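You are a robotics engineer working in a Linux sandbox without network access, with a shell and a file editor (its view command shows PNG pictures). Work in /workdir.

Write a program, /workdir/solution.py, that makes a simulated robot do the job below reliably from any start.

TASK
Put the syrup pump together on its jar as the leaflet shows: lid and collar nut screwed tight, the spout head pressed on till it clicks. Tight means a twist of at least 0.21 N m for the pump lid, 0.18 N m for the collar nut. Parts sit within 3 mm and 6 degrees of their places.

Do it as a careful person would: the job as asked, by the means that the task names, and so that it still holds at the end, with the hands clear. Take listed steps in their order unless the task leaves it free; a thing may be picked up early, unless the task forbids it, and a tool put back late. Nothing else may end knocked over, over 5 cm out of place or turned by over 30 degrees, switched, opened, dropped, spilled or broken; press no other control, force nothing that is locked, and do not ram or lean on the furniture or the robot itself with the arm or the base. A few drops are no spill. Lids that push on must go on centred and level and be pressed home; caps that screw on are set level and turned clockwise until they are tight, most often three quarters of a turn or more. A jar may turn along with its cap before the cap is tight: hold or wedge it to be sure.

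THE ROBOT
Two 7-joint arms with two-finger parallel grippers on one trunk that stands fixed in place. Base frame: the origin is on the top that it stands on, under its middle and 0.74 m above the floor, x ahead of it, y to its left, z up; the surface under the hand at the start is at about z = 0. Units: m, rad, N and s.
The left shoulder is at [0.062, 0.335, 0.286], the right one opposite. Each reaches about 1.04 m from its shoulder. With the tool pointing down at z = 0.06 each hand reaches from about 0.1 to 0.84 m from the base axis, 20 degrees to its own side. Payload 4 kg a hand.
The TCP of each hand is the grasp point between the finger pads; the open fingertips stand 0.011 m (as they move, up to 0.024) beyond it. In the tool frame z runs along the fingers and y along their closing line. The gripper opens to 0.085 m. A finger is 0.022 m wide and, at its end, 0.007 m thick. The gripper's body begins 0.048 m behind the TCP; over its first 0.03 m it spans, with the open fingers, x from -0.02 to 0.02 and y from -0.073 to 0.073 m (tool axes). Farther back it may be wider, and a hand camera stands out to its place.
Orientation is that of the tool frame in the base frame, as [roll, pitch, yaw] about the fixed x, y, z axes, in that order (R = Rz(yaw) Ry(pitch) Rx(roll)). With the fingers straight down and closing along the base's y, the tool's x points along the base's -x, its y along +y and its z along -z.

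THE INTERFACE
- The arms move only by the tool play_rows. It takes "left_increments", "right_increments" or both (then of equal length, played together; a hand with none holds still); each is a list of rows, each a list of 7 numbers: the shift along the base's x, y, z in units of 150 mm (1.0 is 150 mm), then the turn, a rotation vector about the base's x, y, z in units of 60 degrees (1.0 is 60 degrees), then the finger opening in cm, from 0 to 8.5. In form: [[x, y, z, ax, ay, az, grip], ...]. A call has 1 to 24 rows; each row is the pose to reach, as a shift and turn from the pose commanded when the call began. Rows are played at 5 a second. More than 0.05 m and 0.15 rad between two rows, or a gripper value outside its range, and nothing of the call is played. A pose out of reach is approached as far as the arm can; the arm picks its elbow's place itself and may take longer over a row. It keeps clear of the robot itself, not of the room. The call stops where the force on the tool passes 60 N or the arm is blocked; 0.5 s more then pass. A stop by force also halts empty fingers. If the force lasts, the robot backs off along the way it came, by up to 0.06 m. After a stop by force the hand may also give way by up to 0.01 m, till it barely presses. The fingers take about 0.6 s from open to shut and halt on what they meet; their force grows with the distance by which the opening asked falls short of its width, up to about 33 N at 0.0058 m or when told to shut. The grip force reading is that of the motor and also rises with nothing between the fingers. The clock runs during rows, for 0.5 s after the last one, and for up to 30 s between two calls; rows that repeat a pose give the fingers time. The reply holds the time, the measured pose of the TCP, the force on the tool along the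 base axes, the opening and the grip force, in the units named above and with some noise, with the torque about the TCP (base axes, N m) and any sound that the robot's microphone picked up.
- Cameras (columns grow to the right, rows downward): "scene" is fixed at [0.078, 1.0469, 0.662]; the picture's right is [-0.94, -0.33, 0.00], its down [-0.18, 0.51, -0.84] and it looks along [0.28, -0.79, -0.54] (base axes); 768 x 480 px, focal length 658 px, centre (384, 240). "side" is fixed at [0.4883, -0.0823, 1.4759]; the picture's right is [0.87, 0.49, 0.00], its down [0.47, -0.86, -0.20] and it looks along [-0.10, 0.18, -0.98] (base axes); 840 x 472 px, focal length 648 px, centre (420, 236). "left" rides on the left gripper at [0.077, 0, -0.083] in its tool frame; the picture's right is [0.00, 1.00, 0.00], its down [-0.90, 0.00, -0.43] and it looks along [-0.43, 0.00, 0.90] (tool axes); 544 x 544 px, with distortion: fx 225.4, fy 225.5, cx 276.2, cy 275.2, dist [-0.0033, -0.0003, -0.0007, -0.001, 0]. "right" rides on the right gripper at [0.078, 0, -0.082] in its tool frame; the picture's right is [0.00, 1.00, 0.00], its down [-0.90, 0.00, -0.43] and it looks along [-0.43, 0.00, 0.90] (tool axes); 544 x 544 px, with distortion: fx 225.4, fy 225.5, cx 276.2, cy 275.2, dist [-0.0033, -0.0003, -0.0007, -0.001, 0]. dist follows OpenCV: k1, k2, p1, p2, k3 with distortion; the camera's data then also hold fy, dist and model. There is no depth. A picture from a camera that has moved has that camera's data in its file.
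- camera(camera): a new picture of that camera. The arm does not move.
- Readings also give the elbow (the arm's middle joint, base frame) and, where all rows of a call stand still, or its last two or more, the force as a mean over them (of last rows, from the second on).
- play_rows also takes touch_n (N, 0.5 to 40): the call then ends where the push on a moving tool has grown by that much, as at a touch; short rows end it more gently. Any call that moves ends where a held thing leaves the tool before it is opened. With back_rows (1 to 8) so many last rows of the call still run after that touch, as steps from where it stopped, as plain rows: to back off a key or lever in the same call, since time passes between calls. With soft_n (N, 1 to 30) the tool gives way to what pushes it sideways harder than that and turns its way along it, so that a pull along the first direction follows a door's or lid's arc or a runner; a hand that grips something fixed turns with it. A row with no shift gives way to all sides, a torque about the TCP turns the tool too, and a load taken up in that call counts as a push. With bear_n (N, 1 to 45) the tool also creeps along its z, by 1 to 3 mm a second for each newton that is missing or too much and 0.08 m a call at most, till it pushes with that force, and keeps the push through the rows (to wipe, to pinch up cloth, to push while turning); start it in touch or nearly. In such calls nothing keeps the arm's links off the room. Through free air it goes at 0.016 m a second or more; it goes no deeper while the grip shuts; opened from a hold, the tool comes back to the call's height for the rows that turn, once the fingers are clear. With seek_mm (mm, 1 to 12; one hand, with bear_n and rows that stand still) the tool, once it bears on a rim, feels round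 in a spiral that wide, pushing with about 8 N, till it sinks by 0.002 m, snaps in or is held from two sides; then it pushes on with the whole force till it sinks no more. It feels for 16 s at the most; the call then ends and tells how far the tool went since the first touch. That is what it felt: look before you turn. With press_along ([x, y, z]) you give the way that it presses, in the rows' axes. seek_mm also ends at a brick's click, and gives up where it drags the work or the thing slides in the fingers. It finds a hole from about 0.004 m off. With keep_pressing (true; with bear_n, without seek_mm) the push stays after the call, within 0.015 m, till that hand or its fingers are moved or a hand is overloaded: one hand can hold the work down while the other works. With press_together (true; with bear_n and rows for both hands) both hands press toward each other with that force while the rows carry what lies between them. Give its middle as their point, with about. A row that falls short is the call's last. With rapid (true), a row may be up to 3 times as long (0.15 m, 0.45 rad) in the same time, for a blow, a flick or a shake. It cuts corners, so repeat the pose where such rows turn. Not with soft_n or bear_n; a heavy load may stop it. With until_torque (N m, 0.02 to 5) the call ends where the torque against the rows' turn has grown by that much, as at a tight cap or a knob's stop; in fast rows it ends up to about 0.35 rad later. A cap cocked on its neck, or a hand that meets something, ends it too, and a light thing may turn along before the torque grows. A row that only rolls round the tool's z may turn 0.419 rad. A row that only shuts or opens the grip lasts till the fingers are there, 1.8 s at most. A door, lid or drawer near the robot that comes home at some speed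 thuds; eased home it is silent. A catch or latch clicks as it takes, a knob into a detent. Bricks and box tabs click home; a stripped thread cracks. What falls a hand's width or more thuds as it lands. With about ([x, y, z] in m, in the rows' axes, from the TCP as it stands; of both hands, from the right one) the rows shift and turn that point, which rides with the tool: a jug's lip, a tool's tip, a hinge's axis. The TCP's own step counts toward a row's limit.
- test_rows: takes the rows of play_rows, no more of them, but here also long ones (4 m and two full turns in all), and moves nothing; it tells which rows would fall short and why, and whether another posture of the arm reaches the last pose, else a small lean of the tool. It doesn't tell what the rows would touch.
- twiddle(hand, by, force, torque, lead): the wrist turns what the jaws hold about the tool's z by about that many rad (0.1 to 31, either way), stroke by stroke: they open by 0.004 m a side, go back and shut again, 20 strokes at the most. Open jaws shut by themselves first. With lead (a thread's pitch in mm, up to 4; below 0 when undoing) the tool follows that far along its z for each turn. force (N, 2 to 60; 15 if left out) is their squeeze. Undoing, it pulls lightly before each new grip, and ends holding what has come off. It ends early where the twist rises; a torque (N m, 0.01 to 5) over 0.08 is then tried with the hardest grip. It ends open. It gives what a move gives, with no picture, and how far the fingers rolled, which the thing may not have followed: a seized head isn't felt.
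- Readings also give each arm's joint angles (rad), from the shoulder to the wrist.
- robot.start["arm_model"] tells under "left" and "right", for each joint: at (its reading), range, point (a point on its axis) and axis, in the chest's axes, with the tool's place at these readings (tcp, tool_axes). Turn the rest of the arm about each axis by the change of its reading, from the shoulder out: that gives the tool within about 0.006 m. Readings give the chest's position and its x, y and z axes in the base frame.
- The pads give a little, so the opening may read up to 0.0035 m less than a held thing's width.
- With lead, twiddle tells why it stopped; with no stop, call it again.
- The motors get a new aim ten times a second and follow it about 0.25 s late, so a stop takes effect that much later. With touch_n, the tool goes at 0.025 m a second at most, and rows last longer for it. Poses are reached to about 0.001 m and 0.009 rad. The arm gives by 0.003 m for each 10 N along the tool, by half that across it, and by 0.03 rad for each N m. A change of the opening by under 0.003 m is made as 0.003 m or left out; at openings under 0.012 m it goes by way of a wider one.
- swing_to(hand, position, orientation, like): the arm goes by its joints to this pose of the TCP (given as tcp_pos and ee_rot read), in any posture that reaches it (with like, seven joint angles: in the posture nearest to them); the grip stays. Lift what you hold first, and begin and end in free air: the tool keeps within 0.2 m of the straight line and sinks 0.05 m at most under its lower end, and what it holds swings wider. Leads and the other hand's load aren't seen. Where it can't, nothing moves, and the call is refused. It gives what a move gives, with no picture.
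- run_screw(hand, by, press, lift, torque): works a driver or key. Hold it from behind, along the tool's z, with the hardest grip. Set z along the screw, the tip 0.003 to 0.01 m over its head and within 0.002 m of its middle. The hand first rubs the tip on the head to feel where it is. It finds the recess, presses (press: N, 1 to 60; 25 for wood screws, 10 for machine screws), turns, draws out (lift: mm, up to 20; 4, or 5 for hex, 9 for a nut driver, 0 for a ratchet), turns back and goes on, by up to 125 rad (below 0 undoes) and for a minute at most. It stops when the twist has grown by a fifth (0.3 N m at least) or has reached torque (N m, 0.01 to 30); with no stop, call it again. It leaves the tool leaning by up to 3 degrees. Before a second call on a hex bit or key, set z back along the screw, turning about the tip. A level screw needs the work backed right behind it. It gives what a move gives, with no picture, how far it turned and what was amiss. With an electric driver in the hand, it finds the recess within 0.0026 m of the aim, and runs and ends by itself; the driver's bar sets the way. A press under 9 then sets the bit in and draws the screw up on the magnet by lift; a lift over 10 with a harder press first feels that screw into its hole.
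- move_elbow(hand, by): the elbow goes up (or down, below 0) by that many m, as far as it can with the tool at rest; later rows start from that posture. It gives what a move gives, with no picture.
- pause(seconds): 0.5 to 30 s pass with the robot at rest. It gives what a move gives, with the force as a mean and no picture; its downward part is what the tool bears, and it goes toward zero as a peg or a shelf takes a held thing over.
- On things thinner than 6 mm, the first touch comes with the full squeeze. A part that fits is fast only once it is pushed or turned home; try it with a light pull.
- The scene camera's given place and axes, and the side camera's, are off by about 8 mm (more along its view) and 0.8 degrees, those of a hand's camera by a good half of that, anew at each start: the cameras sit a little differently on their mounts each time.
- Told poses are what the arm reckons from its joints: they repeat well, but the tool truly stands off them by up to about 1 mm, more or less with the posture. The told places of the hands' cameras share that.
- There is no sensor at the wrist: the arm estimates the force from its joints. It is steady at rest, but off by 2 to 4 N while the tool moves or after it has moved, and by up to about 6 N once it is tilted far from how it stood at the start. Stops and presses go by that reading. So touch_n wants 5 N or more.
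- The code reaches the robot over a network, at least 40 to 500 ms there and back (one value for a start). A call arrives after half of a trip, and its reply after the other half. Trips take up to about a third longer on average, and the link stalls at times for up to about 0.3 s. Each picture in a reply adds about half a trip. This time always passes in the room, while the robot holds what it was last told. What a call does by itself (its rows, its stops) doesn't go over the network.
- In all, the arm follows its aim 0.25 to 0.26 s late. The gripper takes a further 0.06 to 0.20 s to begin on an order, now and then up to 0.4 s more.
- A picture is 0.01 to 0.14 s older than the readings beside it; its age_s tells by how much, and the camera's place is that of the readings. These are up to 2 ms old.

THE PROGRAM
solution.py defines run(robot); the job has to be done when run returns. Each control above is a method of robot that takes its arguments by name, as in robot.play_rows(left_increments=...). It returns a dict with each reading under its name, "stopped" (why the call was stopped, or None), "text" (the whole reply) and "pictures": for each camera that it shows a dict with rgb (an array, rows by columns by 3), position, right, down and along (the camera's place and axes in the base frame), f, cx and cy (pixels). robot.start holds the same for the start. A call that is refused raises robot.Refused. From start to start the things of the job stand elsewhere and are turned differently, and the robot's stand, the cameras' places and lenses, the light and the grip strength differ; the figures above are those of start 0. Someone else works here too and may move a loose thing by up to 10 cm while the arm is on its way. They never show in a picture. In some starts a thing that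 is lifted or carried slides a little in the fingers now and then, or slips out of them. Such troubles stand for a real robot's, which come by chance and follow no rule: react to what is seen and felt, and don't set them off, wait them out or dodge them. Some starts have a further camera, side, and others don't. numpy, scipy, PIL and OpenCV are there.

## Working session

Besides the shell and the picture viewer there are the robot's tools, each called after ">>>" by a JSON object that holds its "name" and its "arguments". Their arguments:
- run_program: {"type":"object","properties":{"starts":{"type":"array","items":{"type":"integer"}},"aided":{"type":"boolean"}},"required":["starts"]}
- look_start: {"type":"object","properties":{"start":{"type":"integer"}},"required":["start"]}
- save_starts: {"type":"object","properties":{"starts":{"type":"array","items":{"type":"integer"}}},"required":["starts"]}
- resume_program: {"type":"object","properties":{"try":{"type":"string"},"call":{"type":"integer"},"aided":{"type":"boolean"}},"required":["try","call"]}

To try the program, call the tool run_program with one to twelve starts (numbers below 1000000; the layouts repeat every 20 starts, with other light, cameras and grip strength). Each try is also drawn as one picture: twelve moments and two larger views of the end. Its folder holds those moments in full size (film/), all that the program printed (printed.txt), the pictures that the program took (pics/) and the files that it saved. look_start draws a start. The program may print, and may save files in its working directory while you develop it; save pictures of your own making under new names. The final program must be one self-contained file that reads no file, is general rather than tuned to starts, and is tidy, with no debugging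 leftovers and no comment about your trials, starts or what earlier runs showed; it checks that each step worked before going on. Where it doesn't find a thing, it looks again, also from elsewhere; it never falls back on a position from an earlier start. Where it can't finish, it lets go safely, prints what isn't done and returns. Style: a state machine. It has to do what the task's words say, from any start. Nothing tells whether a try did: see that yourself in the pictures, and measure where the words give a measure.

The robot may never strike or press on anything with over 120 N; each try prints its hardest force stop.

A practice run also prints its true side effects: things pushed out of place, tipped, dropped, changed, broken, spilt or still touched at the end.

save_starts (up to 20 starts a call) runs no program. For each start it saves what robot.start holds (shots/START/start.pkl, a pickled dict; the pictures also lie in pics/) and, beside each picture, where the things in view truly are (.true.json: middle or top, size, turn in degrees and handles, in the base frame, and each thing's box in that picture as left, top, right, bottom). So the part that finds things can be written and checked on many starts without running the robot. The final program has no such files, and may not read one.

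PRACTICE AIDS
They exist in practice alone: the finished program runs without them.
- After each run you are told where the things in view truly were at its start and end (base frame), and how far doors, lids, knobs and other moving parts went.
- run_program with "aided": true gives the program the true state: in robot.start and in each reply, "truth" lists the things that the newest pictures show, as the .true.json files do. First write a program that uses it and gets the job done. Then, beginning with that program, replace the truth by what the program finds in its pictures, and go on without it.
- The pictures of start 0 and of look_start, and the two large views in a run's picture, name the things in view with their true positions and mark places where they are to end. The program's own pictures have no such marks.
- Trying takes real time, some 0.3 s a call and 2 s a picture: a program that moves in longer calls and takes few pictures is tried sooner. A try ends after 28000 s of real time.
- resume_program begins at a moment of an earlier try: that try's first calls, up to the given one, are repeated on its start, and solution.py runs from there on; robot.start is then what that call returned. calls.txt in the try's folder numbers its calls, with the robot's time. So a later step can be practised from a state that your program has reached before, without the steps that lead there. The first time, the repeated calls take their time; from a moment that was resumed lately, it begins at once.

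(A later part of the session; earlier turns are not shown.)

```bash
cd /workdir && cat src/40_planner.py src/50_vision.py
```

```text
# ----------------------------------------------------------------------------
# Planning: postures and ways that keep clear of everything known
# ----------------------------------------------------------------------------

SWIVELS = (0.0, 0.6, -0.6, 1.1, -1.1)
TRAVEL_MARGIN, EMPTY_HEIGHT = 0.025, 0.17
EXITS = np.vstack([np.outer((0, 0.05, 0.1, 0.16, 0.22, 0.3, 0.4), UP),
                   *[0.11 * heading(np.arange(6) * np.pi / 3) + UP * rise for rise in (0.02, 0.14, 0.28)]])


class NoWay(Setback):
    """No clear way was found; nothing has moved."""


def as_rows(start, path):
    """Thin a finely sampled path out to rows that are as long as the robot allows."""
    offset, rotation = gap(np.concatenate([start[None], path[:-1]]), path)
    effort = np.cumsum(np.maximum(length(offset) / ROW_STEP, length(rotation) / ROW_TURN))
    count = int(effort[-1]) + 1
    rows = []
    for mark in np.arange(1, count + 1) * effort[-1] / count:
        i = min(np.searchsorted(effort, mark), len(path) - 1)
        before, spent = (path[i - 1], effort[i - 1]) if i else (start, 0.0)
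        share = (mark - spent) / max(effort[i] - spent, 1e-9)
        rows.append(moved(before, share * offset[i], share * rotation[i]))
    return rows


def apart(centres, radii, others, other_radii):
    """Least distance between two sets of spheres, for each of a stack of them."""
    return (length(centres[:, :, None] - others[:, None]) - radii[:, None] - other_radii).min(axis=(1, 2))


class Planner:
    """Chooses postures and ways, and has the rig follow them."""

    def __init__(self, rig, world):
        self.rig, self.world = rig, world

    def hand_room(self, poses, opening, load=NO_LOAD, **among):
        """For each tool pose the distance of each sphere of hand and load from the things in the room."""
        spheres = np.vstack([hand_spheres(opening), load])
        return self.world.distance(transform_all(poses, spheres[:, :3]), **among) - spheres[:, 3]

    def hand_clearance(self, poses, opening, load=NO_LOAD, **among):
        return self.hand_room(poses, opening, load, **among).min(axis=1)

    def arm_clearance(self, arm, joints, alone=False):
        """Least distance of the links from the room, and of links and hand from the robot, for each posture."""
        centres, radii = arm.outline(joints)
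        room = (self.world.distance(centres[:, 2:-7]) - radii[2:-7]).min(axis=1)
        room = np.minimum(room, apart(centres[:, 9:], radii[9:], centres[:, 2:4], radii[2:4]))
        if alone:
            return room
        other = self.rig.other(arm)
        return np.minimum(room, apart(centres[:, 2:], radii[2:], *other.outline(other.joints[None])))

    def strain(self, arm, joints, alone=False):
        """How awkward each posture is; infinite where it would touch something."""
        room = self.arm_clearance(arm, joints, alone)
        elbow = arm.forward(joints)[1][:, 3, 2]
        cost = (2 * np.maximum(0, 0.45 - arm.slack(joints)) + 15 * np.maximum(0, 0.06 - room)
                + 3 * np.maximum(0, 0.35 - np.abs(joints[:, 5])) + 0.3 * (joints[:, 5] < 0)
                + 2 * np.maximum(0, 0.55 - elbow) + 0.1 * np.abs(joints[:, 2]))
        return np.where(room > 0.012, cost, np.inf)

    def ease(self, arm, *stations):
        """For stacks of poses passed in turn: the strain of the best posture for each, with the other arm away."""
        joints, good = arm.postures(stations[0], SWIVELS[:3])
        kinds = good.shape[1]
        cost = np.full(good.size, np.inf)
        index = np.flatnonzero(good)
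        joints, worst = joints.reshape(-1, 7)[index], np.zeros(len(index))
        for station in stations if len(index) else ():
            joints, good = arm.solve(joints, station[index // kinds], 5)
            worst = np.maximum(worst, np.where(good, self.strain(arm, joints, alone=True), np.inf))
        cost[index] = worst
        return cost.reshape(-1, kinds).min(axis=1)

    def follow(self, arm, joints, paths):
        """Predict the postures along equally long paths: (paths, poses, 7), and which paths can be followed."""
        track, good = [], np.ones(len(paths), bool)
        for i in range(paths.shape[1]):
            before = joints
            joints, reached = arm.solve(joints, paths[:, i], 3)
            good &= reached | (arm.slack(joints) > arm.slack(before) - 0.002) & (i < 8)
            good &= np.abs(joints - before).max(axis=1) < 0.6
            track.append(joints)
        return np.stack(track, axis=1), good

    def clear_test(self, arm, goal):
        """A test for paths to the goal: hand and load keep their margin, or near the ends what room they have there."""
        opening, ends = max(arm.opening, arm.order), np.array([arm.aim, goal])
        at_ends = np.minimum(self.hand_room(ends, opening, arm.load), 0.01) - 0.002

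        def clear(paths):
            poses = paths.reshape(-1, 4, 4)
            away = np.maximum(0, length(poses[:, None, :3, 3] - ends[:, :3, 3]) - 0.04)
            needed = np.minimum(TRAVEL_MARGIN, (at_ends + 0.15 * away[..., None]).min(axis=1))
            return (self.hand_room(poses, opening, arm.load) >= needed).reshape(len(paths), -1).all(axis=1)
        return clear

    @staticmethod
    def exits(arm, pose, postures, clear):
        """Clear straight lines from a pose into free air: their poses, the postures at their ends, and their cost."""
        lines = np.array([between(pose, shift(*offset) @ pose, 5) for offset in EXITS])
        for line_, offset in zip(lines[clear(lines)], EXITS[clear(lines)]):
            joints, good = arm.solve(postures, np.tile(line_[-1], (len(postures), 1, 1)))
            if good.any() or not offset.any():
                yield line_, joints[good] if good.any() else joints, length(offset) + 3 * length(offset[:2])

    def ways(self, arm, goal):
        """Clear ways out, across and in to the goal, short ones first: 40 poses and 30 postures across for each."""
        ends, good = arm.postures(goal[None], SWIVELS)
        direct, reached = arm.solve(arm.joints[None], goal[None], 15)
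        ends = np.vstack([ends[good], direct[reached]])
        if not len(ends):
            return
        clear = self.clear_test(arm, goal)
        floor = 0 if len(arm.load) or length(gap(arm.aim, goal)[0][:2]) < 0.1 else EMPTY_HEIGHT
        outs, ins = list(self.exits(arm, arm.aim, arm.joints[None], clear)), list(self.exits(arm, goal, ends, clear))

        def cost(pair):
            (out, _, out_cost), (in_, _, in_cost) = pair
            return out_cost + in_cost + 5 * sum(max(0, floor - line_[-1, 2, 3]) for line_ in (out, in_))

        for (out, begin, _), (in_, over, _) in sorted(((a, b) for a in outs for b in ins), key=cost):
            across = begin + np.linspace(0, 1, 31)[1:, None] * (over - begin)[:, None]
            poses = arm.forward(across.reshape(-1, 7))[0].reshape(-1, 30, 4, 4)
            poses[:, -1] = in_[-1]
            good = clear(poses[:, 2::5])
            if good.any():
                good[good] = clear(poses[good])
            if good.any():
                yield np.array([[*out, *middle, *in_[-2::-1], goal] for middle in poses[good]]), across[good]

    def best_way(self, arm, goal, then, swinging):
        """The poses of a way that the arm can follow and go on from, and its posture over the goal; or None."""
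        onward = [pose for start, end in zip([goal, *then], then) for pose in between(start, end, 3)]
        allowed = min(0.012, self.arm_clearance(arm, arm.joints[None])[0] - 0.002)
        for paths, across in islice(self.ways(arm, goal), 25):
            paths = np.array([[*path, *onward] for path in paths])
            if swinging:
                track, good = self.follow(arm, across[:, -1], paths[:, 35:])
                track = np.concatenate([across, track], axis=1)
            else:
                track, good = self.follow(arm, np.tile(arm.joints, (len(paths), 1)), paths)
            good &= self.arm_clearance(arm, track.reshape(-1, 7)).reshape(len(paths), -1).min(axis=1) > allowed
            cost = self.strain(arm, track[:, -1]) + 0.1 * np.abs(np.diff(track, axis=1)).max(axis=2).sum(axis=1)
            best = np.argmin(np.where(good, cost, np.inf))
            if good[best] and np.isfinite(cost[best]):
                return paths[best, :40], across[best, -1]
        return None

    def raise_elbow(self, arm):
        """Least-motion moves let the elbow drift sideways; bring it back up where that is clear."""
        joints, good = arm.postures(arm.pose[None])
        if not good.any():
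            return
        best = min(joints[good], key=lambda item: np.abs(item - arm.joints)[4:].max())
        rise = np.diff(arm.forward(np.array([arm.joints, best]))[1][:, 3, 2])[0]
        on_the_way = arm.joints + np.linspace(0.2, 1, 5)[:, None] * (best - arm.joints)
        if rise > 0.03 and np.abs(best - arm.joints).max() < 1.8 and self.arm_clearance(arm, on_the_way).min() > 0.03:
            self.rig.special("move_elbow", arm, by=float(rise - 0.004))

    def travel(self, arm, goal, then=()):
        """Take the hand to the goal through free air, in a posture that can go on to further poses."""
        way = self.best_way(arm, goal, then, swinging=False)
        if way is None:
            self.raise_elbow(arm)
            way = self.best_way(arm, goal, then, swinging=False)
        if way is not None:
            self.rig.insist(self.rig.play(arm, as_rows(arm.aim, way[0])))
            return
        way = self.best_way(arm, goal, then, swinging=True)
        if way is None:
            raise NoWay(f"no clear way for the {arm.name} hand")
        path, posture = way
        self.rig.insist(self.rig.glide(arm, path[4]))
        reply = self.rig.special("swing_to", arm, position=path[34, :3, 3].tolist(), like=posture.tolist(),
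                                 orientation=Rotation.from_matrix(path[34, :3, :3]).as_euler("xyz").tolist())
        self.rig.insist((not reply["stopped"], reply))
        self.rig.insist(self.rig.glide(arm, goal))

    def park(self, arm, busy_at=()):
        """Hold the hand high by its own shoulder, out of the way of the other hand going to these poses."""
        places = np.array([pose_of(arm.base + heading(angle) * radius + UP * 0.45) @ turn(z=angle + np.pi) @ POINT_DOWN
                           for radius in (0.25, 0.34) for angle in np.arange(-6, 7) * np.pi / 12])
        joints, good = (item[:, 0] for item in arm.postures(places))
        way = length(places[:, :3, 3] - arm.aim[:3, 3])
        cost = np.where(good, self.strain(arm, joints, alone=True), np.inf) + 0.5 * way + 0.3 * (way > 0.01)
        cost[self.hand_clearance(places, FULL_OPENING) < TRAVEL_MARGIN] = np.inf
        busy = self.rig.other(arm)
        postures = [busy.joints]
        if len(busy_at):
            reaching, good = busy.postures(np.array(busy_at))
            postures += [*reaching[good], (reaching[good][:1].sum(axis=0) + busy.joints) / (1 + good.any())]
        centres, radii = busy.outline(np.array(postures))
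        cost += 20 * np.maximum(0, 0.12 - apart(*arm.outline(joints), centres.reshape(1, -1, 3), np.tile(radii, len(postures))))
        self.try_in_turn([(arm, places[i]) for i in np.argsort(cost)[:4] if np.isfinite(cost[i])])

    def visit(self, arms, poses, costs=0.0, tidy=True):
        """Take one of the hands to one of the poses, whichever is easiest; gives that arm."""
        costs = np.where(self.hand_clearance(poses, FULL_OPENING) > 0.02, costs, np.inf)
        options = []
        for arm in arms:
            offset, rotation = gap(np.tile(arm.aim, (len(poses), 1, 1)), poses)
            total = costs + self.ease(arm, poses) + 2 * length(offset) + 0.2 * length(rotation)
            options += [(total[i], arm, poses[i]) for i in np.flatnonzero(np.isfinite(total))]
        return self.try_in_turn([option[1:] for option in sorted(options, key=lambda option: option[0])[:4]], tidy)

    def try_in_turn(self, options, tidy=False, then=()):
        """Travel to the first (arm, pose) to which there is a way; tidy parks the other arm first."""
        for arm, pose in options:
            try:
                if tidy:
                    self.park(self.rig.other(arm), [pose])
                if length(np.array(gap(arm.aim, pose))).max() > 0.02 or len(then):
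                    self.travel(arm, pose, then)
                return arm
            except NoWay:
                continue
        raise NoWay("none of the wanted poses can be reached")


# ----------------------------------------------------------------------------
# Vision: pictures of the hand cameras, and fitting the shapes' edges to them
# ----------------------------------------------------------------------------

SAMPLE_PIXELS = 2.5

# Each colour as ranges of blue against red, of green and of lightness, all counted from the wood of the top.
COLOURS = {"grey": [(0.1, 0.8), (-0.23, 0.14), (-9, 9)], "white": [(0.1, 0.8), (-0.23, 0.14), (-0.35, 9)],
           "black": [(-0.2, 0.8), (-0.23, 0.14), (-9, -0.3)], "blue": [(0.65, 9), (-0.4, 0.1), (-9, 9)],
           "green": [(0.2, 1.2), (0.17, 9), (-9, 9)], "yellow": [(-9, -0.1), (0.08, 9), (-9, 9)],
           "red": [(-9, -0.1), (-9, -0.17), (-9, 9)], "wood": [(-0.35, 0.28), (-0.2, 0.2), (-9, 9)]}

# Straight edges on one side of the open gripper, in the tool frame (mm); they show where the camera sits.
GRIPPER_EDGES = np.array([
    [(-11.15, 42.83, 4.72), (-11.11, 42.78, -24.91)], [(6.44, 41.85, 8.24), (-4.94, 42.76, 10.28)],
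    [(10.73, 47.81, 7.09), (10.69, 42.67, 6.99)], [(7.03, 56.0, -8.29), (7.12, 56.0, -21.68)],
    [(16.9, 29.47, -50.05), (16.95, 20.81, -60.17)], [(17.2, 37.85, -58.52), (17.28, 28.26, -69.77)],
    [(9.99, 14.89, -49.3), (10.13, 8.21, -49.37)], [(9.98, 6.66, -49.63), (10.05, 0.97, -51.19)],
    [(12.64, 73.04, -44.02), (12.74, 71.23, -57.38)], [(-12.07, 61.77, -44.81), (-12.01, 59.25, -63.78)],
    [(6.89, 66.18, -33.71), (6.99, 61.11, -31.96)]])


def gripper_hulls(opening):
    """Convex bodies, in the tool frame, that cover the gripper as its own camera sees it."""
    half, tip = 500 * opening, 1000 * tip_depth(opening)
    pad = [(11, y, z) for y in (half, half + 7) for z in (tip - 3, tip - 38)] + [(7, half, tip), (7, half + 7, tip)]
    finger = [(7, y, z) for y in (half + 3, half + 14) for z in (tip - 6, tip - 50)]
    links = [(17, half + 1, tip - 43), (17, half + 9, tip - 39), (13, half + 27, tip - 45), (13, half + 32, tip - 50),
             (13, 72, -90), (17, 6.5, -77), (-17, 6.5, -77)]
    palm = [(10, 0, -49), (10, 17, -49), (18, 22, -60), (30, 30, -85), (30, 0, -85)]
    return [np.vstack([body, np.multiply(body, (-1, 1, 1))]) * (1, side, 1) / 1000
            for body in (pad, finger, links, palm) for side in (1, -1)]


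def camera_pose(picture):
    axes = np.column_stack([picture[axis] for axis in ("right", "down", "along")])
    return pose_of(picture["position"], Rotation.from_matrix(axes).as_matrix())


class View:
    """A picture with its camera's pose and lens, and a mask of where the robot is not in the way."""

    def __init__(self, picture, pose):
        self.pose, self.eye = pose, pose[:3, 3]
        self.focal = np.array([picture["f"], picture.get("fy", picture["f"])])
        self.centre = np.array([picture["cx"], picture["cy"]])
        self.distortion = picture.get("dist", [0] * 5)
        self.tones = cv2.GaussianBlur(np.asarray(picture["rgb"], np.float32), (0, 0), 0.6)
        self.free = np.pad(np.ones(np.subtract(self.tones.shape[:2], 6), np.uint8), 3)
        self.wood, self.maps = np.zeros(3), {}

    def shades(self):
        """For each pixel how blue against red, how green and how light it is."""
        return np.log(self.tones + 8) @ np.array([(-1, -0.5, 1 / 3), (0, 1, 1 / 3), (1, -0.5, 1 / 3)], np.float32)

    def tint(self, colour):
        """For each pixel how far it has that colour, from 0 to 1."""
        if colour not in self.maps:
            low, high = np.transpose(COLOURS[colour])
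            shades = self.shades() - self.wood
            self.maps[colour] = np.clip(np.minimum(shades - low, high - shades) / (0.18, 0.1, 0.35), 0, 1).prod(axis=2).astype(np.float32)
        return self.maps[colour]

    def grain(self, blur):
        """For each pixel the way that edges run there, as a vector of twice their angle; it is short where they are faint."""
        if blur not in self.maps:
            across, down = (cv2.Scharr(self.tones, cv2.CV_32F, *order, scale=1 / 32) for order in ((1, 0), (0, 1)))
            tensor = np.stack([across ** 2 - down ** 2, 2 * across * down, across ** 2 + down ** 2], axis=2).sum(axis=3)
            tensor = cv2.GaussianBlur(tensor, (0, 0), blur)
            self.maps[blur] = (tensor[..., :2] / (tensor[..., 2:] + 80 / blur)).astype(np.float16)
        return self.maps[blur]

    def block(self, mask, hulls):
        """Clear the mask where the convex bodies show."""
        for hull in hulls:
            if np.any((hull - self.eye) @ self.pose[:3, 2] > 0.01):
                corners = cv2.convexHull(np.clip(self.project(hull), -2e4, 2e4).round().astype(np.int32))
                cv2.fillConvexPoly(mask, corners, 0)
                cv2.polylines(mask, [corners], True, 0, 2)
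        return mask

    def project(self, points):
        local = (points - self.eye) @ self.pose[:3, :3]
        x, y = np.moveaxis(local[..., :2] / np.maximum(local[..., 2:], 0.003), -1, 0)
        k1, k2, p1, p2, k3 = self.distortion
        r2 = x * x + y * y
        near = r2 < 5
        swell = 1 + near * (r2 * (k1 + r2 * (k2 + r2 * k3)) + 2 * p1 * y + 2 * p2 * x)
        return np.stack([x * swell + near * p2 * r2, y * swell + near * p1 * r2], axis=-1) * self.focal + self.centre

    def edges(self, shapes, pose, screens=()):
        """The shapes' edge points in sight: in the room, in the picture, and their normals in the picture."""
        eye = transform(inverse(pose), self.eye)
        spacing = SAMPLE_PIXELS * length(eye - shapes[0].skin.mean(axis=0)) / self.focal[0]
        points, tangents = joined([shape.edges(eye, spacing) for shape in shapes])
        for shape in shapes:
            seen = ~shape.hides(points, eye)
            points, tangents = points[seen], tangents[seen]
        points, tangents = transform(pose, points), tangents @ pose[:3, :3].T
        pixels = self.project(points)
        along = unit(self.project(points + 1e-4 * tangents) - pixels)
        seen = self.sees(points, screens)
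        return points[seen], pixels[seen], along[seen, ::-1] * (1, -1)

    def sees(self, points, screens=()):
        """Which points are in the picture and hidden neither by the robot nor by the screens: (thing, pose) pairs."""
        seen = (look_up(self.free, self.project(points)) > 0) & ((points - self.eye) @ self.pose[:3, 2] > 0.01)
        rays = unit(points - self.eye)
        for thing, pose in screens:
            near = np.flatnonzero(seen & (length(np.cross(rays, transform(pose, thing.centre) - self.eye)) < thing.reach))
            for shape in thing.shapes if len(near) else ():
                seen[near] &= ~shape.hides(transform(inverse(pose), points[near]), transform(inverse(pose), self.eye))
        return seen

    def nearest_edges(self, pixels, normals, reach):
        """How far along each normal the picture has its likeliest edge, and how much that edge counts."""
        offsets = np.arange(-2 * reach - 2, 2 * reach + 3) / 2
        across = np.array([-1, 0, 1])[:, None, None] * normals[:, ::-1] * (1, -1)
        spots = ((pixels + across)[:, :, None] + offsets[:, None] * normals[:, None]).astype(np.float32)
        strips = cv2.remap(self.tones, spots.reshape(-1, len(offsets), 2), None, cv2.INTER_CUBIC).reshape(3, len(pixels), -1, 3)
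        profile = strips.mean(axis=0)
        slope = length(profile[:, 2:] - profile[:, :-2])
        askew = length(strips[2] - strips[0])[:, 2:-2] / 2
        before, here, after = slope[:, :-2], slope[:, 1:-1], slope[:, 2:]
        worth = (here >= before) * (here > after) * here ** 2 / (here ** 2 + (2 * askew) ** 2 + 10 ** 2)
        best = np.arange(len(pixels)), np.argmax(worth * np.sqrt(here) * np.exp(-(offsets[2:-2] / reach) ** 2), axis=1)
        peak = (after - before)[best] / np.maximum(2 * here - before - after, 1e-6)[best] / 4
        return offsets[2:-2][best[1]] + np.clip(peak, -0.25, 0.25), worth[best]

    def sensitivity(self, points, normals):
        """Pixels that edge points move along their normals for each metre along the base axes."""
        return np.sum((self.project(points + 1e-5 * np.eye(3)[:, None]) - self.project(points)) * normals, axis=2).T / 1e-5


def look_up(image, pixels):
    columns, rows = np.moveaxis(np.clip(np.rint(pixels), 0, np.subtract(image.shape[1::-1], 1)).astype(int), -1, 0)
    return image[rows, columns]


def freedom(shifts=(), turns=()):
    """The ways in which a fit may change a pose, each as long as it is likely: rows of shift and rotation vector."""
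    return np.array([[*item, 0, 0, 0] for item in shifts] + [[0, 0, 0, *item] for item in turns])


def fit(shapes, pose, views, ways, pivot=None, screens=(), reaches=(4, 3, 2, 2)):
    """Move the shapes till their edges lie on the pictures'; gives the pose and the share of edges that match."""
    pivot = transform(pose, shapes[0].skin.mean(axis=0)) if pivot is None else pivot
    amounts, now, match = np.zeros(len(ways)), pose, 0.0
    for reach in reaches:
        pieces = []
        for view in views:
            points, pixels, normals = view.edges(shapes, now, screens)
            if len(points):
                pull = view.sensitivity(points, normals)
                pieces.append((np.hstack([pull, np.cross(points - pivot, pull)]) @ ways.T, *view.nearest_edges(pixels, normals, reach)))
        if not pieces:
            return pose, 0.0
        slopes, offsets, worth = joined(pieces)
        step = np.zeros(len(ways))
        for tolerance in reach * np.array([0.6, 0.4, 0.3, 0.25, 0.25]):
            weights = worth / (1 + ((offsets - slopes @ step) / tolerance) ** 2) ** 2
            step = np.linalg.solve((slopes.T * weights) @ slopes + np.eye(len(ways)), slopes.T @ (weights * offsets) - amounts)
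        amounts += step
        offset, rotation = np.split(amounts @ ways, 2)
        now = pose_of(pivot + offset) @ turn(*rotation) @ pose_of(-pivot) @ pose
        match = np.mean(worth * np.exp(-((offsets - slopes @ step) / 0.8) ** 2))
    return now, match


def find_mount(pictures, told):
    """Where the camera truly sits on the tool, from pictures of the open gripper; and how well they match."""
    views = [View(picture, told) for picture in pictures]
    shapes = [Lines(np.vstack([GRIPPER_EDGES, GRIPPER_EDGES * (1, -1, 1)]))]
    ways, pivot = freedom(0.005 * np.eye(3), 0.008 * np.eye(3)), told[:3, 3]
    guesses = [fit(shapes, pose_of(0.007 * np.subtract(offset, 1)), views[:2], ways, pivot, reaches=(20, 14, 9, 5, 3))
               for offset in np.ndindex(3, 3, 3)]
    pose, match = fit(shapes, max(guesses, key=lambda item: item[1])[0], views, ways, pivot, reaches=(3, 2, 2))
    return inverse(pose) @ told, match
```

```bash
cd /workdir && cat src/60_finding.py src/65_eyes.py src/70_holds.py
```

```text
# ----------------------------------------------------------------------------
# Finding things: where their colour shows in all views, which pose explains the edges there
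# ----------------------------------------------------------------------------

CELL = 0.003
LEVEL = np.eye(3)[:2]
LIKELY, SURE = 0.6, 0.88


def top_grid(corners, cell):
    """Points on the top between two corners."""
    x, y = np.meshgrid(*[np.arange(low, high, cell) for low, high in np.transpose(corners)], indexing="ij")
    return np.stack([x, y, np.zeros_like(x)], axis=-1)


def wood_shade(views):
    """The usual shade of the top in these views."""
    spots = top_grid([(0.03, -0.36), (0.63, 0.42)], 0.018).reshape(-1, 3)
    samples = np.vstack([look_up(view.shades(), view.project(spots[view.sees(spots)])) for view in views])
    return np.median(samples[samples[:, 0] < np.percentile(samples[:, 0], 30) + 0.12], axis=0)


def top_corners(views):
    """Two opposite corners of the top: how far its wood shows, ahead and to each side."""
    grid = top_grid([(-0.3, -1.0), (1.4, 1.0)], 0.01)
    spots = grid.reshape(-1, 3)
    seen = np.array([view.sees(spots) & (look_up(view.tones[..., 0], view.project(spots)) < 245) for view in views])
    wood = np.array([look_up(view.tint("wood"), view.project(spots)) for view in views])
    vote = ((seen * (wood - 0.4)).sum(axis=0) / np.maximum(seen.sum(axis=0), 1)).reshape(grid.shape[:2])
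    corners = []
    for marks, votes in ((grid[:, 0, 0], vote[:, 70:130].sum(axis=1)), (grid[0, :, 1], vote[45:85].sum(axis=0))):
        middle, total = np.searchsorted(marks, 0.1), np.cumsum(votes + 0.5)
        corners.append((marks[np.argmin(total[:middle])], marks[middle + np.argmax(total[middle:])]))
    return np.transpose(corners)


def likeness(thing, pose, views, screens=(), step=0.0, count=0):
    """How well edges and colour bear the thing out (about 1 where it is), and its pose, at the best shift on a level grid."""
    offsets = (np.array(list(np.ndindex(2 * count + 1, 2 * count + 1))) - count) * step @ LEVEL
    centre, total, weight = transform(pose, thing.centre), np.zeros(len(offsets)), 10
    for view in views:
        points, pixels, normals = view.edges(thing.shapes, pose, screens)
        skin = transform(pose, thing.skin)
        skin = view.project(skin[view.sees(skin, screens)])
        if len(points) < 6:
            continue
        moves = (view.project(centre + offsets) - view.project(centre))[:, None]
        blur = 2.0 ** np.clip(np.rint(np.log2(0.4 * step * view.focal[0] / length(centre - view.eye) + 0.5)), -0.5, 3)
        twice = np.column_stack([normals[:, 0] ** 2 - normals[:, 1] ** 2, 2 * normals[:, 0] * normals[:, 1]])
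        sparse = slice(None, None, 1 + len(points) // 150)
        score = np.sum(look_up(view.grain(blur), pixels[sparse] + moves) * twice[sparse], axis=2).mean(axis=1)
        if len(skin):
            rim = cv2.convexHull(view.project(transform(pose, thing.corners)).astype(np.float32))[:, 0]
            rim = np.vstack([rim + share * (np.roll(rim, 1, axis=0) - rim) for share in (0, 0.33, 0.67)])
            halo = rim + 0.1 * (rim - rim.mean(axis=0)) + 2 * unit(rim - rim.mean(axis=0))
            tint = view.tint(thing.colour)
            score = (score + look_up(tint, skin + moves).mean(axis=1) - 0.5 * look_up(tint, halo + moves).mean(axis=1)) / 2
        total += len(points) * score
        weight += len(points)
    return total.max() / weight / thing.clarity, pose_of(offsets[np.argmax(total)]) @ pose


def likely_spots(thing, views, world):
    """The places, best first, where a patch of the thing's colour and size shows from all sides."""
    grid = top_grid(world.top + [[-0.02], [0.02]], CELL)
    if RACK in world.poses and thing not in (JAR, LEAFLET):
        grid[(np.abs(transform(inverse(world.poses[RACK]), grid))[..., :2] < (0.11, 0.035)).all(axis=2), 2] = 0.008
    covers = [(other, pose) for other, pose in world.others(thing) if other is not RACK]
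    if LID in world.stacked and thing is not JAR:
        grid[length(grid[..., :2] - world.poses[LID][:2, 3]) < LID.size, 2] = world.poses[LID][2, 3] + 0.0133
    level = grid + UP * {JAR.name: 0.11, LEAFLET.name: 0.06}.get(thing.name, min(thing.height / 2, 0.014))
    shown, seen = np.zeros(grid.shape[:2]), np.zeros(grid.shape[:2])
    for view in views:
        pixels = view.project(level).astype(np.float32)
        open_ = view.block(view.free.copy(), [transform(pose, hull) for other, pose in covers for hull in other.hulls])
        weight = np.where(grid[..., 2] > 0.05, look_up(view.free, pixels), look_up(open_, pixels)) / length(level - view.eye) ** 2
        shown += weight * cv2.remap(view.tint(thing.colour), pixels, None, cv2.INTER_LINEAR)
        seen += weight
    share = shown / (seen + 2)
    near, wide = (ndimage.uniform_filter(share, 1 + 2 * int(factor * thing.size / CELL), mode="nearest") for factor in (0.7, 2.2))
    merit = near - 0.8 * wide
    while merit.max() > 0.04:
        peak = np.unravel_index(np.argmax(merit), merit.shape)
        labels = ndimage.label((merit > 0.5 * merit[peak]) & (length(grid - grid[peak]) < 5 * thing.size))[0]
        patch = labels == labels[peak]
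        yield np.r_[grid[patch].mean(axis=0)[:2], grid[peak][2]]
        merit[ndimage.distance_transform_edt(~patch) * CELL < 0.7 * thing.size] = 0


def nearest(views, point, screens):
    """The views that show the point, the nearest first."""
    return sorted((view for view in views if view.sees(point[None], screens)[0]), key=lambda view: length(view.eye - point))


def settle(thing, pose, views, screens, sway):
    """Fit a resting thing that may be off by about sway; a flat foot stays flat. Gives likeness and pose."""
    flat = abs(pose[2, 2]) > 0.999
    ways = freedom([*sway * LEVEL, UP * (0.0003 if flat else 0.003)], [*LEVEL * (0.0003 if flat else 0.08), UP * 0.15])
    reach = int(np.clip(sway / 0.004, 3, 10))
    return likeness(thing, fit(thing.shapes, pose, views, ways, None, screens, (reach, reach, 3, 2, 2))[0], views, screens)


def examine(thing, spot, views, screens):
    """The likeness and pose of the thing near a spot, whichever way it lies."""
    views = nearest(views, spot + UP * min(thing.height / 2, 0.1), screens)
    step, trials = max(0.0015, thing.size / 5), []
    for rest in thing.rests:
        spread = np.sqrt(np.mean(length(transform(rest, thing.cloud - thing.centre)[:, :2]) ** 2))
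        count = 1 if thing.round and abs(rest[2, 2]) > 0.999 else int(np.clip(np.pi * spread / step, 8, 40))
        sweep = [likeness(thing, thing.resting(turn(z=2 * np.pi * i / count) @ rest, spot), views[:3], (), step, 6)
                 for i in range(count)]
        trials += sorted(sweep, key=score_of, reverse=True)[:3]
    trials.sort(key=score_of, reverse=True)
    return max((settle(thing, pose, views[:5], screens, 3 * step) for score, pose in trials[:5] if score > 0.7 * trials[0][0]),
               key=score_of, default=(0, None))


def refind(thing, pose, views, screens, span=0.008):
    """The likeness and pose of a thing that should be within about span of the given pose."""
    centre = transform(pose, thing.centre)
    views = sorted(views, key=lambda view: length(view.eye - centre) + (not view.sees(centre[None])[0]))[:5]
    guesses = [pose, likeness(thing, pose, views, screens, span / 8, 8)[1]]
    if isinstance(thing.shapes[0], Wire):
        guesses += [likeness(thing, pose @ turn(z=angle), views, screens, span / 8, 8)[1] for angle in (1.6, 3.1, 4.7)]
    return max((settle(thing, guess, views, screens, span / 2) for guess in guesses), key=score_of)


def score_of(find):
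    return find[0]


def fit_held(part, view, inside):
    """Where the part sits in the tool's frame: as expected, unless the view clearly shows that it slid or tipped."""
    x, y, z = view.tool[:3, :3].T
    expected, pivot = view.tool @ inside, transform(view.tool, (0, 0, 0.012))

    def attempt(drop, tip, looseness):
        ways = freedom([0.0004 * x, 0.0002 * y, 0.0004 * z, 0.003 * looseness * UP],
                       [0.003 * x, 0.05 * looseness * y, 0.003 * z, 0.2 * expected[:3, 2]])
        guess = pose_of(pivot - UP * drop) @ turn(*tip * y) @ pose_of(-pivot) @ expected
        return fit(part.shapes, guess, [view], ways, pivot, (), (5, 4, 3, 2, 2))[::-1]

    firm = attempt(0, 0, 0.15)
    slid = max((attempt(drop, tip, 1) for drop in (0, 0.003, 0.006, 0.009, 0.013, -0.003) for tip in (0, 0.12, -0.12)), key=score_of)
    return inverse(view.tool) @ (slid if slid[0] > firm[0] + 0.07 else firm)[1]


def label_bearing(views, jar):
    """The direction that the jar's dark label faces, or None as long as no end of it has been seen well."""
    angles = np.arange(360) * DEGREE
    votes = np.zeros(360)
    for view in views:
        light = []
        for height in (0.028, 0.039, 0.080, 0.091):
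            points = jar[:3, 3] + heading(angles) * JAR.size + UP * height
            facing = np.sum(unit(view.eye - points) * heading(angles), axis=1)
            light.append(np.where(view.sees(points) & (facing > 0.25), look_up(view.shades()[..., 2], view.project(points)), np.nan))
        darker = np.fmax(*np.clip([light[0] - light[1], light[3] - light[2]], -0.1, 0.5))
        votes += np.nan_to_num(darker - 0.25) * facing
    cover = ndimage.uniform_filter1d(votes, 105, mode="wrap") * 105
    best = np.argmax(cover)
    distinct = cover[best] - max(cover[best - 6], cover[(best + 6) % 360])
    return angles[best] if cover[best] > 2 and distinct > 0.4 else None


class Eyes:
    """Takes views with the hand cameras and keeps the world up to date with them."""

    def __init__(self, rig, world):
        self.rig, self.world = rig, world
        self.first = rig.robot.start["pictures"]
        self.told = {arm: inverse(arm.pose) @ camera_pose(self.first[arm.name]) for arm in rig.arms}
        self.mounts, self.woods = {}, {}
        self.misses = []

    def shoot(self, arm):
        """A picture, with the tool's pose and the bodies that cover the robot in it."""
        picture = self.rig.picture(arm)
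        tool = camera_pose(picture) @ inverse(self.told[arm])
        covers = [transform(tool, hull) for hull in gripper_hulls(arm.opening)]
        covers += [post.hull() for post in self.world.posts]
        for each in self.rig.arms:
            centres, radii = each.outline(each.joints[None])
            spheres = list(zip(centres[0], radii))
            covers += [centre + 0.85 * radius * SPHERE for centre, radius in spheres[:9 if each is arm else None]]
        return picture, tool, covers

    def develop(self, arm, shots):
        """Views from shots; the first ones of a camera also show where it sits and how it renders the wood."""
        if arm not in self.mounts:
            self.mounts[arm] = find_mount([self.first[arm.name]] + [shot[0] for shot in shots], self.told[arm])[0]
        views = []
        for picture, tool, covers in shots:
            view = View(picture, tool @ self.mounts[arm])
            view.block(view.free, covers)
            views.append(view)
        if arm not in self.woods:
            self.woods[arm] = wood_shade(views)
        for view, (_, tool, _) in zip(views, shots):
            view.wood, view.tool = self.woods[arm], tool
        return views

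    def look(self, arm):
        return self.develop(arm, [self.shoot(arm)])[0]

    def rank_sights(self, arm, tools, thing, held=()):
        """The tool poses, those first from which the camera would see most of the thing."""
        view = View(self.first[arm.name], self.mounts[arm])
        view.block(view.free, gripper_hulls(arm.order or arm.opening))
        model, pose = self.model(thing), self.world.poses[thing]

        def sight(tool):
            screens = [(other, inverse(tool) @ place) for other, place in self.world.others(thing)]
            points = view.edges(model.shapes, inverse(tool) @ pose, [*screens, *held])[0]
            return len(points) * length(transform(inverse(tool) @ pose, model.centre) - view.eye) ** 0.5
        return sorted(tools, key=sight, reverse=True)

    def model(self, thing):
        return self.world.pump() if thing is JAR else thing

    def refind(self, thing, views, screens=(), span=0.008):
        return refind(self.model(thing), self.world.poses[thing], views, [*self.world.others(thing), *screens], span)

    def search(self, thing, views):
        """The likeness and pose of the best find that has not let the hand down before."""
        screens = self.world.others(thing)
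        if thing is PLUNGER and RACK in self.world.poses:
            score, pose = refind(thing, self.world.poses[RACK] @ RACK_SOCKET, views, screens, 0.002)
            if score > LIKELY and self.missed(thing, pose) < 2:
                return score, pose
        best = 0, None
        for spot in islice(likely_spots(thing, views, self.world), 5):
            score, pose = examine(self.model(thing), spot, views, screens)
            if score > best[0] and self.missed(thing, pose) < 2:
                best = score, pose
            if best[0] * thing.clarity > 0.65:
                break
        return best

    def missed(self, thing, pose):
        return sum(other is thing and length(place[:3, 3] - pose[:3, 3]) < 0.01 for other, place in self.misses)

    def update(self, views, keep=False):
        """Search for what is not known; unless told to keep it, see first that the rest is still in its place."""
        world = self.world
        if world.top is None:
            world.top = top_corners(views)
        for thing in THINGS:
            if thing in world.stacked or keep and thing in world.poses:
                continue
            score, pose = self.refind(thing, views) if thing in world.poses else (0, None)
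            if score < SURE or self.missed(thing, pose) > 1:
                kept = [(score, pose)] if pose is not None and self.missed(thing, pose) < 2 else []
                score, pose = max([*kept, self.search(thing, views)], key=score_of)
            if score > LIKELY:
                world.put(thing, pose)
            elif thing not in (RACK, LEAFLET):
                world.take(thing)
        if LEAFLET in world.poses:
            world.place_wall()


# ----------------------------------------------------------------------------
# Choosing how to take a part and where to put it. A hold is a pose of the tool in the part's frame.
# ----------------------------------------------------------------------------

PLAY = 0.010
BACK_OFF = shift(z=-0.05)
SPINS = np.arange(24) * np.pi / 12
LEVEL_SPINS = np.add.outer((0, np.pi), (0, 0.15, -0.15, 0.3, -0.3)).ravel()
TILTS = np.arange(-11, 13) * np.pi / 12
# Where on the pads the part's axis is pinched: how far in from the tips, how far aside, and what that costs.
PAD_SPOTS = [(0.011, 0, 0), (0.008, 0, 0.1), (0.005, 0, 0.3), (0.008, 0.005, 0.4), (0.008, -0.005, 0.4),
             (0.0045, 0.0055, 0.9), (0.0045, -0.0055, 0.9)]

Hold = namedtuple("Hold", "cost pose width spin tilt")
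Plan = namedtuple("Plan", "cost part arm hold target final")


def slant_of(tools):
    """How far the fingers point from straight down, and more where the camera hangs under them."""
    return np.arccos(np.clip(-tools[..., 2, 2], -1, 1)) + 0.4 * np.maximum(0, -tools[..., 2, 0])


class Chooser:
    """Weighs holds, arms and places against each other."""

    def __init__(self, planner):
        self.planner, self.world, self.arms = planner, planner.world, planner.rig.arms
        self.shunned = []

    def holds(self, part, tilts=TILTS):
        """The holds by which the hand can take the part as it lies, the cheapest first."""
        pose, clearance, holds = self.world.poses[part], self.planner.hand_clearance, []
        spins = SPINS if abs(pose[2, 2]) > 0.9 else np.arctan2(pose[2, 1], pose[2, 0]) + LEVEL_SPINS
        spun = np.array([turn(z=spin) for spin in spins])
        for rank, (width, height) in enumerate(part.grips):
            tilted = np.array([shift(z=height) @ POINT_DOWN @ turn(y=tilt) for tilt in tilts])
            on_pads = np.array([shift(aside, 0, depth - tip_depth(width)) for depth, aside, _ in PAD_SPOTS])
            poses = (spun[:, None, None] @ tilted[:, None] @ on_pads).reshape(-1, 4, 4)
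            spin, tilt, spot = np.unravel_index(np.arange(len(poses)), (len(spins), len(tilts), len(PAD_SPOTS)))
            tools = pose @ poses
            good = np.flatnonzero(tools[:, 2, 2] < -0.1)
            for opening, move in [(width + 0.003, np.eye(4)), *[(width + PLAY, shift(z=-back)) for back in (0, 0.012, 0.028, 0.05)]]:
                good = good[clearance(tools[good] @ move, opening) > 0.0007]
            good = good[clearance(shift(z=0.02) @ tools[good], width, skip=[part]) > 0.0007]
            room = clearance(tools[good], width + PLAY, skip=[part, *self.world.stacked], top=False)
            costs = (0.4 * rank + np.array(PAD_SPOTS)[spot[good], 2] + 80 * np.maximum(0, 0.012 - room)
                     + slant_of(tools[good]) ** 2 + 4 * np.abs(tools[good, 2, 1]) * (len(spins) < len(SPINS)))
            holds += [Hold(cost, poses[i], width, spins[spin[i]], tilts[tilt[i]]) for cost, i in zip(costs, good)]
        return sorted(holds, key=score_of)

    def room_to_let_go(self, part, places, hold):
        """For each pose of the part the clearance of the hand that sets it there and opens."""
        tools = places @ hold.pose
        return np.min([self.planner.hand_clearance(tools @ shift(z=-back), hold.width + wider, skip=[part])
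                       for back, wider in ((0, 0), (0, PLAY), (0.03, PLAY))], axis=0)

    def takers(self, part, holds):
        """The best few (cost, arm, hold) for each arm, no two of them turned alike."""
        distinct = list({(hold.spin, hold.tilt): hold for hold in reversed(holds)}.values())
        if not distinct:
            return
        tools = self.world.poses[part] @ np.array([hold.pose for hold in distinct])
        for arm in self.arms:
            costs = (self.planner.ease(arm, tools @ BACK_OFF, tools) + [hold.cost for hold in distinct]
                     + 1.5 * length(tools[:, :3, 3] - arm.base))
            for other, tool in self.shunned:
                offset, rotation = gap(np.tile(tool, (len(tools), 1, 1)), tools)
                costs += (other is arm) * (length(offset) < 0.04) * (0.5 + 3 * np.exp(-length(rotation) ** 2 / 0.3))
            yield from ((costs[i], arm, distinct[i]) for i in np.argsort(costs)[:12] if np.isfinite(costs[i]))

    def best_target(self, part, arm, hold, start, targets, rise):
        """The cost and pose of the best of the targets for a part in that hold, or None."""
        tools = targets @ hold.pose
        good = np.flatnonzero(tools[:, 2, 2] < 0.2)
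        room = self.room_to_let_go(part, targets[good], hold)
        good = good[room > 0.0007]
        if not len(good):
            return None
        tools = tools[good]
        crowd = self.planner.hand_clearance(tools, hold.width + PLAY, skip=[part, JAR, *self.world.stacked], top=False)
        costs = (self.planner.ease(arm, shift(z=rise) @ tools, tools) + slant_of(tools) ** 2 + 40 * np.maximum(0, 0.04 - crowd)
                 + 0.1 * length(gap(np.tile(start, (len(tools), 1, 1)), tools)[1]) + length(tools[:, :3, 3] - arm.base))
        return (costs.min(), targets[good[np.argmin(costs)]]) if np.isfinite(costs.min()) else None

    def transfer(self, part, holds, targets_for, rise, final):
        """The best plan to take the part by one of the holds to one of the targets for that hold, or None."""
        usable, verdicts = [], {}
        for hold in holds:
            kind = hold.width, hold.tilt, *(turn(z=-hold.spin) @ hold.pose)[:3, 3].round(5)
            if kind not in verdicts:
                targets = targets_for(hold)[::5]
                targets = targets[(targets @ hold.pose)[:, 2, 2] < 0.2]
                verdicts[kind] = len(targets) and self.room_to_let_go(part, targets, hold).max() > 0.0007
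            if verdicts[kind] or (part is SPOUT and final):
                usable.append(hold)
        plans = []
        for cost, arm, hold in self.takers(part, usable):
            best = self.best_target(part, arm, hold, self.world.poses[part] @ hold.pose, targets_for(hold), rise)
            if best:
                plans.append(Plan(cost + best[0], part, arm, hold, best[1], final))
        return min(plans, key=score_of, default=None)

    def seats(self, part):
        """The poses in which the part may be let go on the pump."""
        place = self.world.poses[JAR] @ shift(z=part.release)
        return np.array([place @ turn(z=spin) for spin in ([0.0] if part is SPOUT else SPINS)])

    def free_spots(self, part):
        """A few roomy spots on the top that both arms reach well."""
        spots = top_grid([(0.22, -0.28), (min(0.6, self.world.top[1, 0] - 0.15), 0.3)], 0.02).reshape(-1, 3)
        room = np.min([self.world.distance(spots + UP * height, [part], top=False) for height in (0.005, 0.04)], axis=0)
        merit = np.where(room > part.reach + 0.012, room - 0.1 * length(spots - (0.4, 0, 0)), -np.inf)
        for _ in range(3):
            if np.isfinite(merit.max()):
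                yield spots[np.argmax(merit)]
                merit[length(spots - spots[np.argmax(merit)]) < 0.1] = -np.inf

    def resting_places(self, part, standing):
        """A function that gives, for a hold, poses in which to set the part down: upright, or on its side."""
        attitudes = [rest for rest in part.rests if (rest[2, 2] > 0.99 if standing else abs(rest[2, 2]) < 0.7)]
        if not standing:
            attitudes = [] if part is SPOUT else [rest @ turn(z=flip) for rest in attitudes for flip in (0, np.pi)]
        places = np.reshape([part.resting(turn(z=yaw) @ attitude, spot) for spot in self.free_spots(part)
                             for attitude in attitudes for yaw in SPINS[::2]], (-1, 4, 4))
        return lambda hold: places @ turn(z=-hold.spin)

    def staging(self, part, holds):
        """A plan to set the part down in the open, from where it is easier to take; or None."""
        return (self.transfer(part, holds, self.resting_places(part, True), 0.05, False)
                or self.transfer(part, holds, self.resting_places(part, False), 0.05, False))

    def to_build(self, part):
        """A plan that builds the part in; else one that moves it, or a neighbour in its way, into the open."""
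        holds, seats = self.holds(part), self.seats(part)
        steepest = {SPOUT: 0.3, LID: 0.55, NUT: 0.55}.get(part, 1.7)
        plan = self.transfer(part, [hold for hold in holds if abs(hold.tilt) < steepest], lambda hold: seats,
                             self.world.pump().height + 0.03 - part.release, True)
        centre = transform(self.world.poses[part], part.centre)
        loose = [other for other in STEPS if other in self.world.poses and other not in (part, *self.world.stacked)]
        for other in [part, *sorted(loose, key=lambda other: length(self.world.poses[other][:3, 3] - centre))[:2]]:
            plan = plan or self.staging(other, holds if other is part else self.holds(other))
        if plan is None:
            raise Setback(f"no hand can take the {part.name} as it lies")
        return plan

    def to_turn(self, part):
        """A plan to take a part that sits on the pump from straight above."""
        seat = self.world.poses[JAR] @ shift(z=part.seat)
        holds = [hold for hold in self.holds(part, [0.0]) if hold.width == part.grips[0, 0] and length(hold.pose[:2, 3]) < 0.001
                 and self.room_to_let_go(part, seat[None], hold)[0] > 0]
        cost, arm, hold = min(self.takers(part, holds), key=score_of, default=(None, None, None))
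        if arm is None:
            raise Setback(f"no hand can turn the {part.name}")
        return Plan(cost, part, arm, hold, None, True)

    def to_set_down(self, plan, inside):
        """The plan changed to set the held part down in the open, or None."""
        hold = plan.hold._replace(pose=inverse(inside))
        for standing in (True, False):
            best = self.best_target(plan.part, plan.arm, hold, plan.arm.aim, self.resting_places(plan.part, standing)(hold), 0.05)
            if best:
                return plan._replace(target=best[1], final=False)
        return None
```

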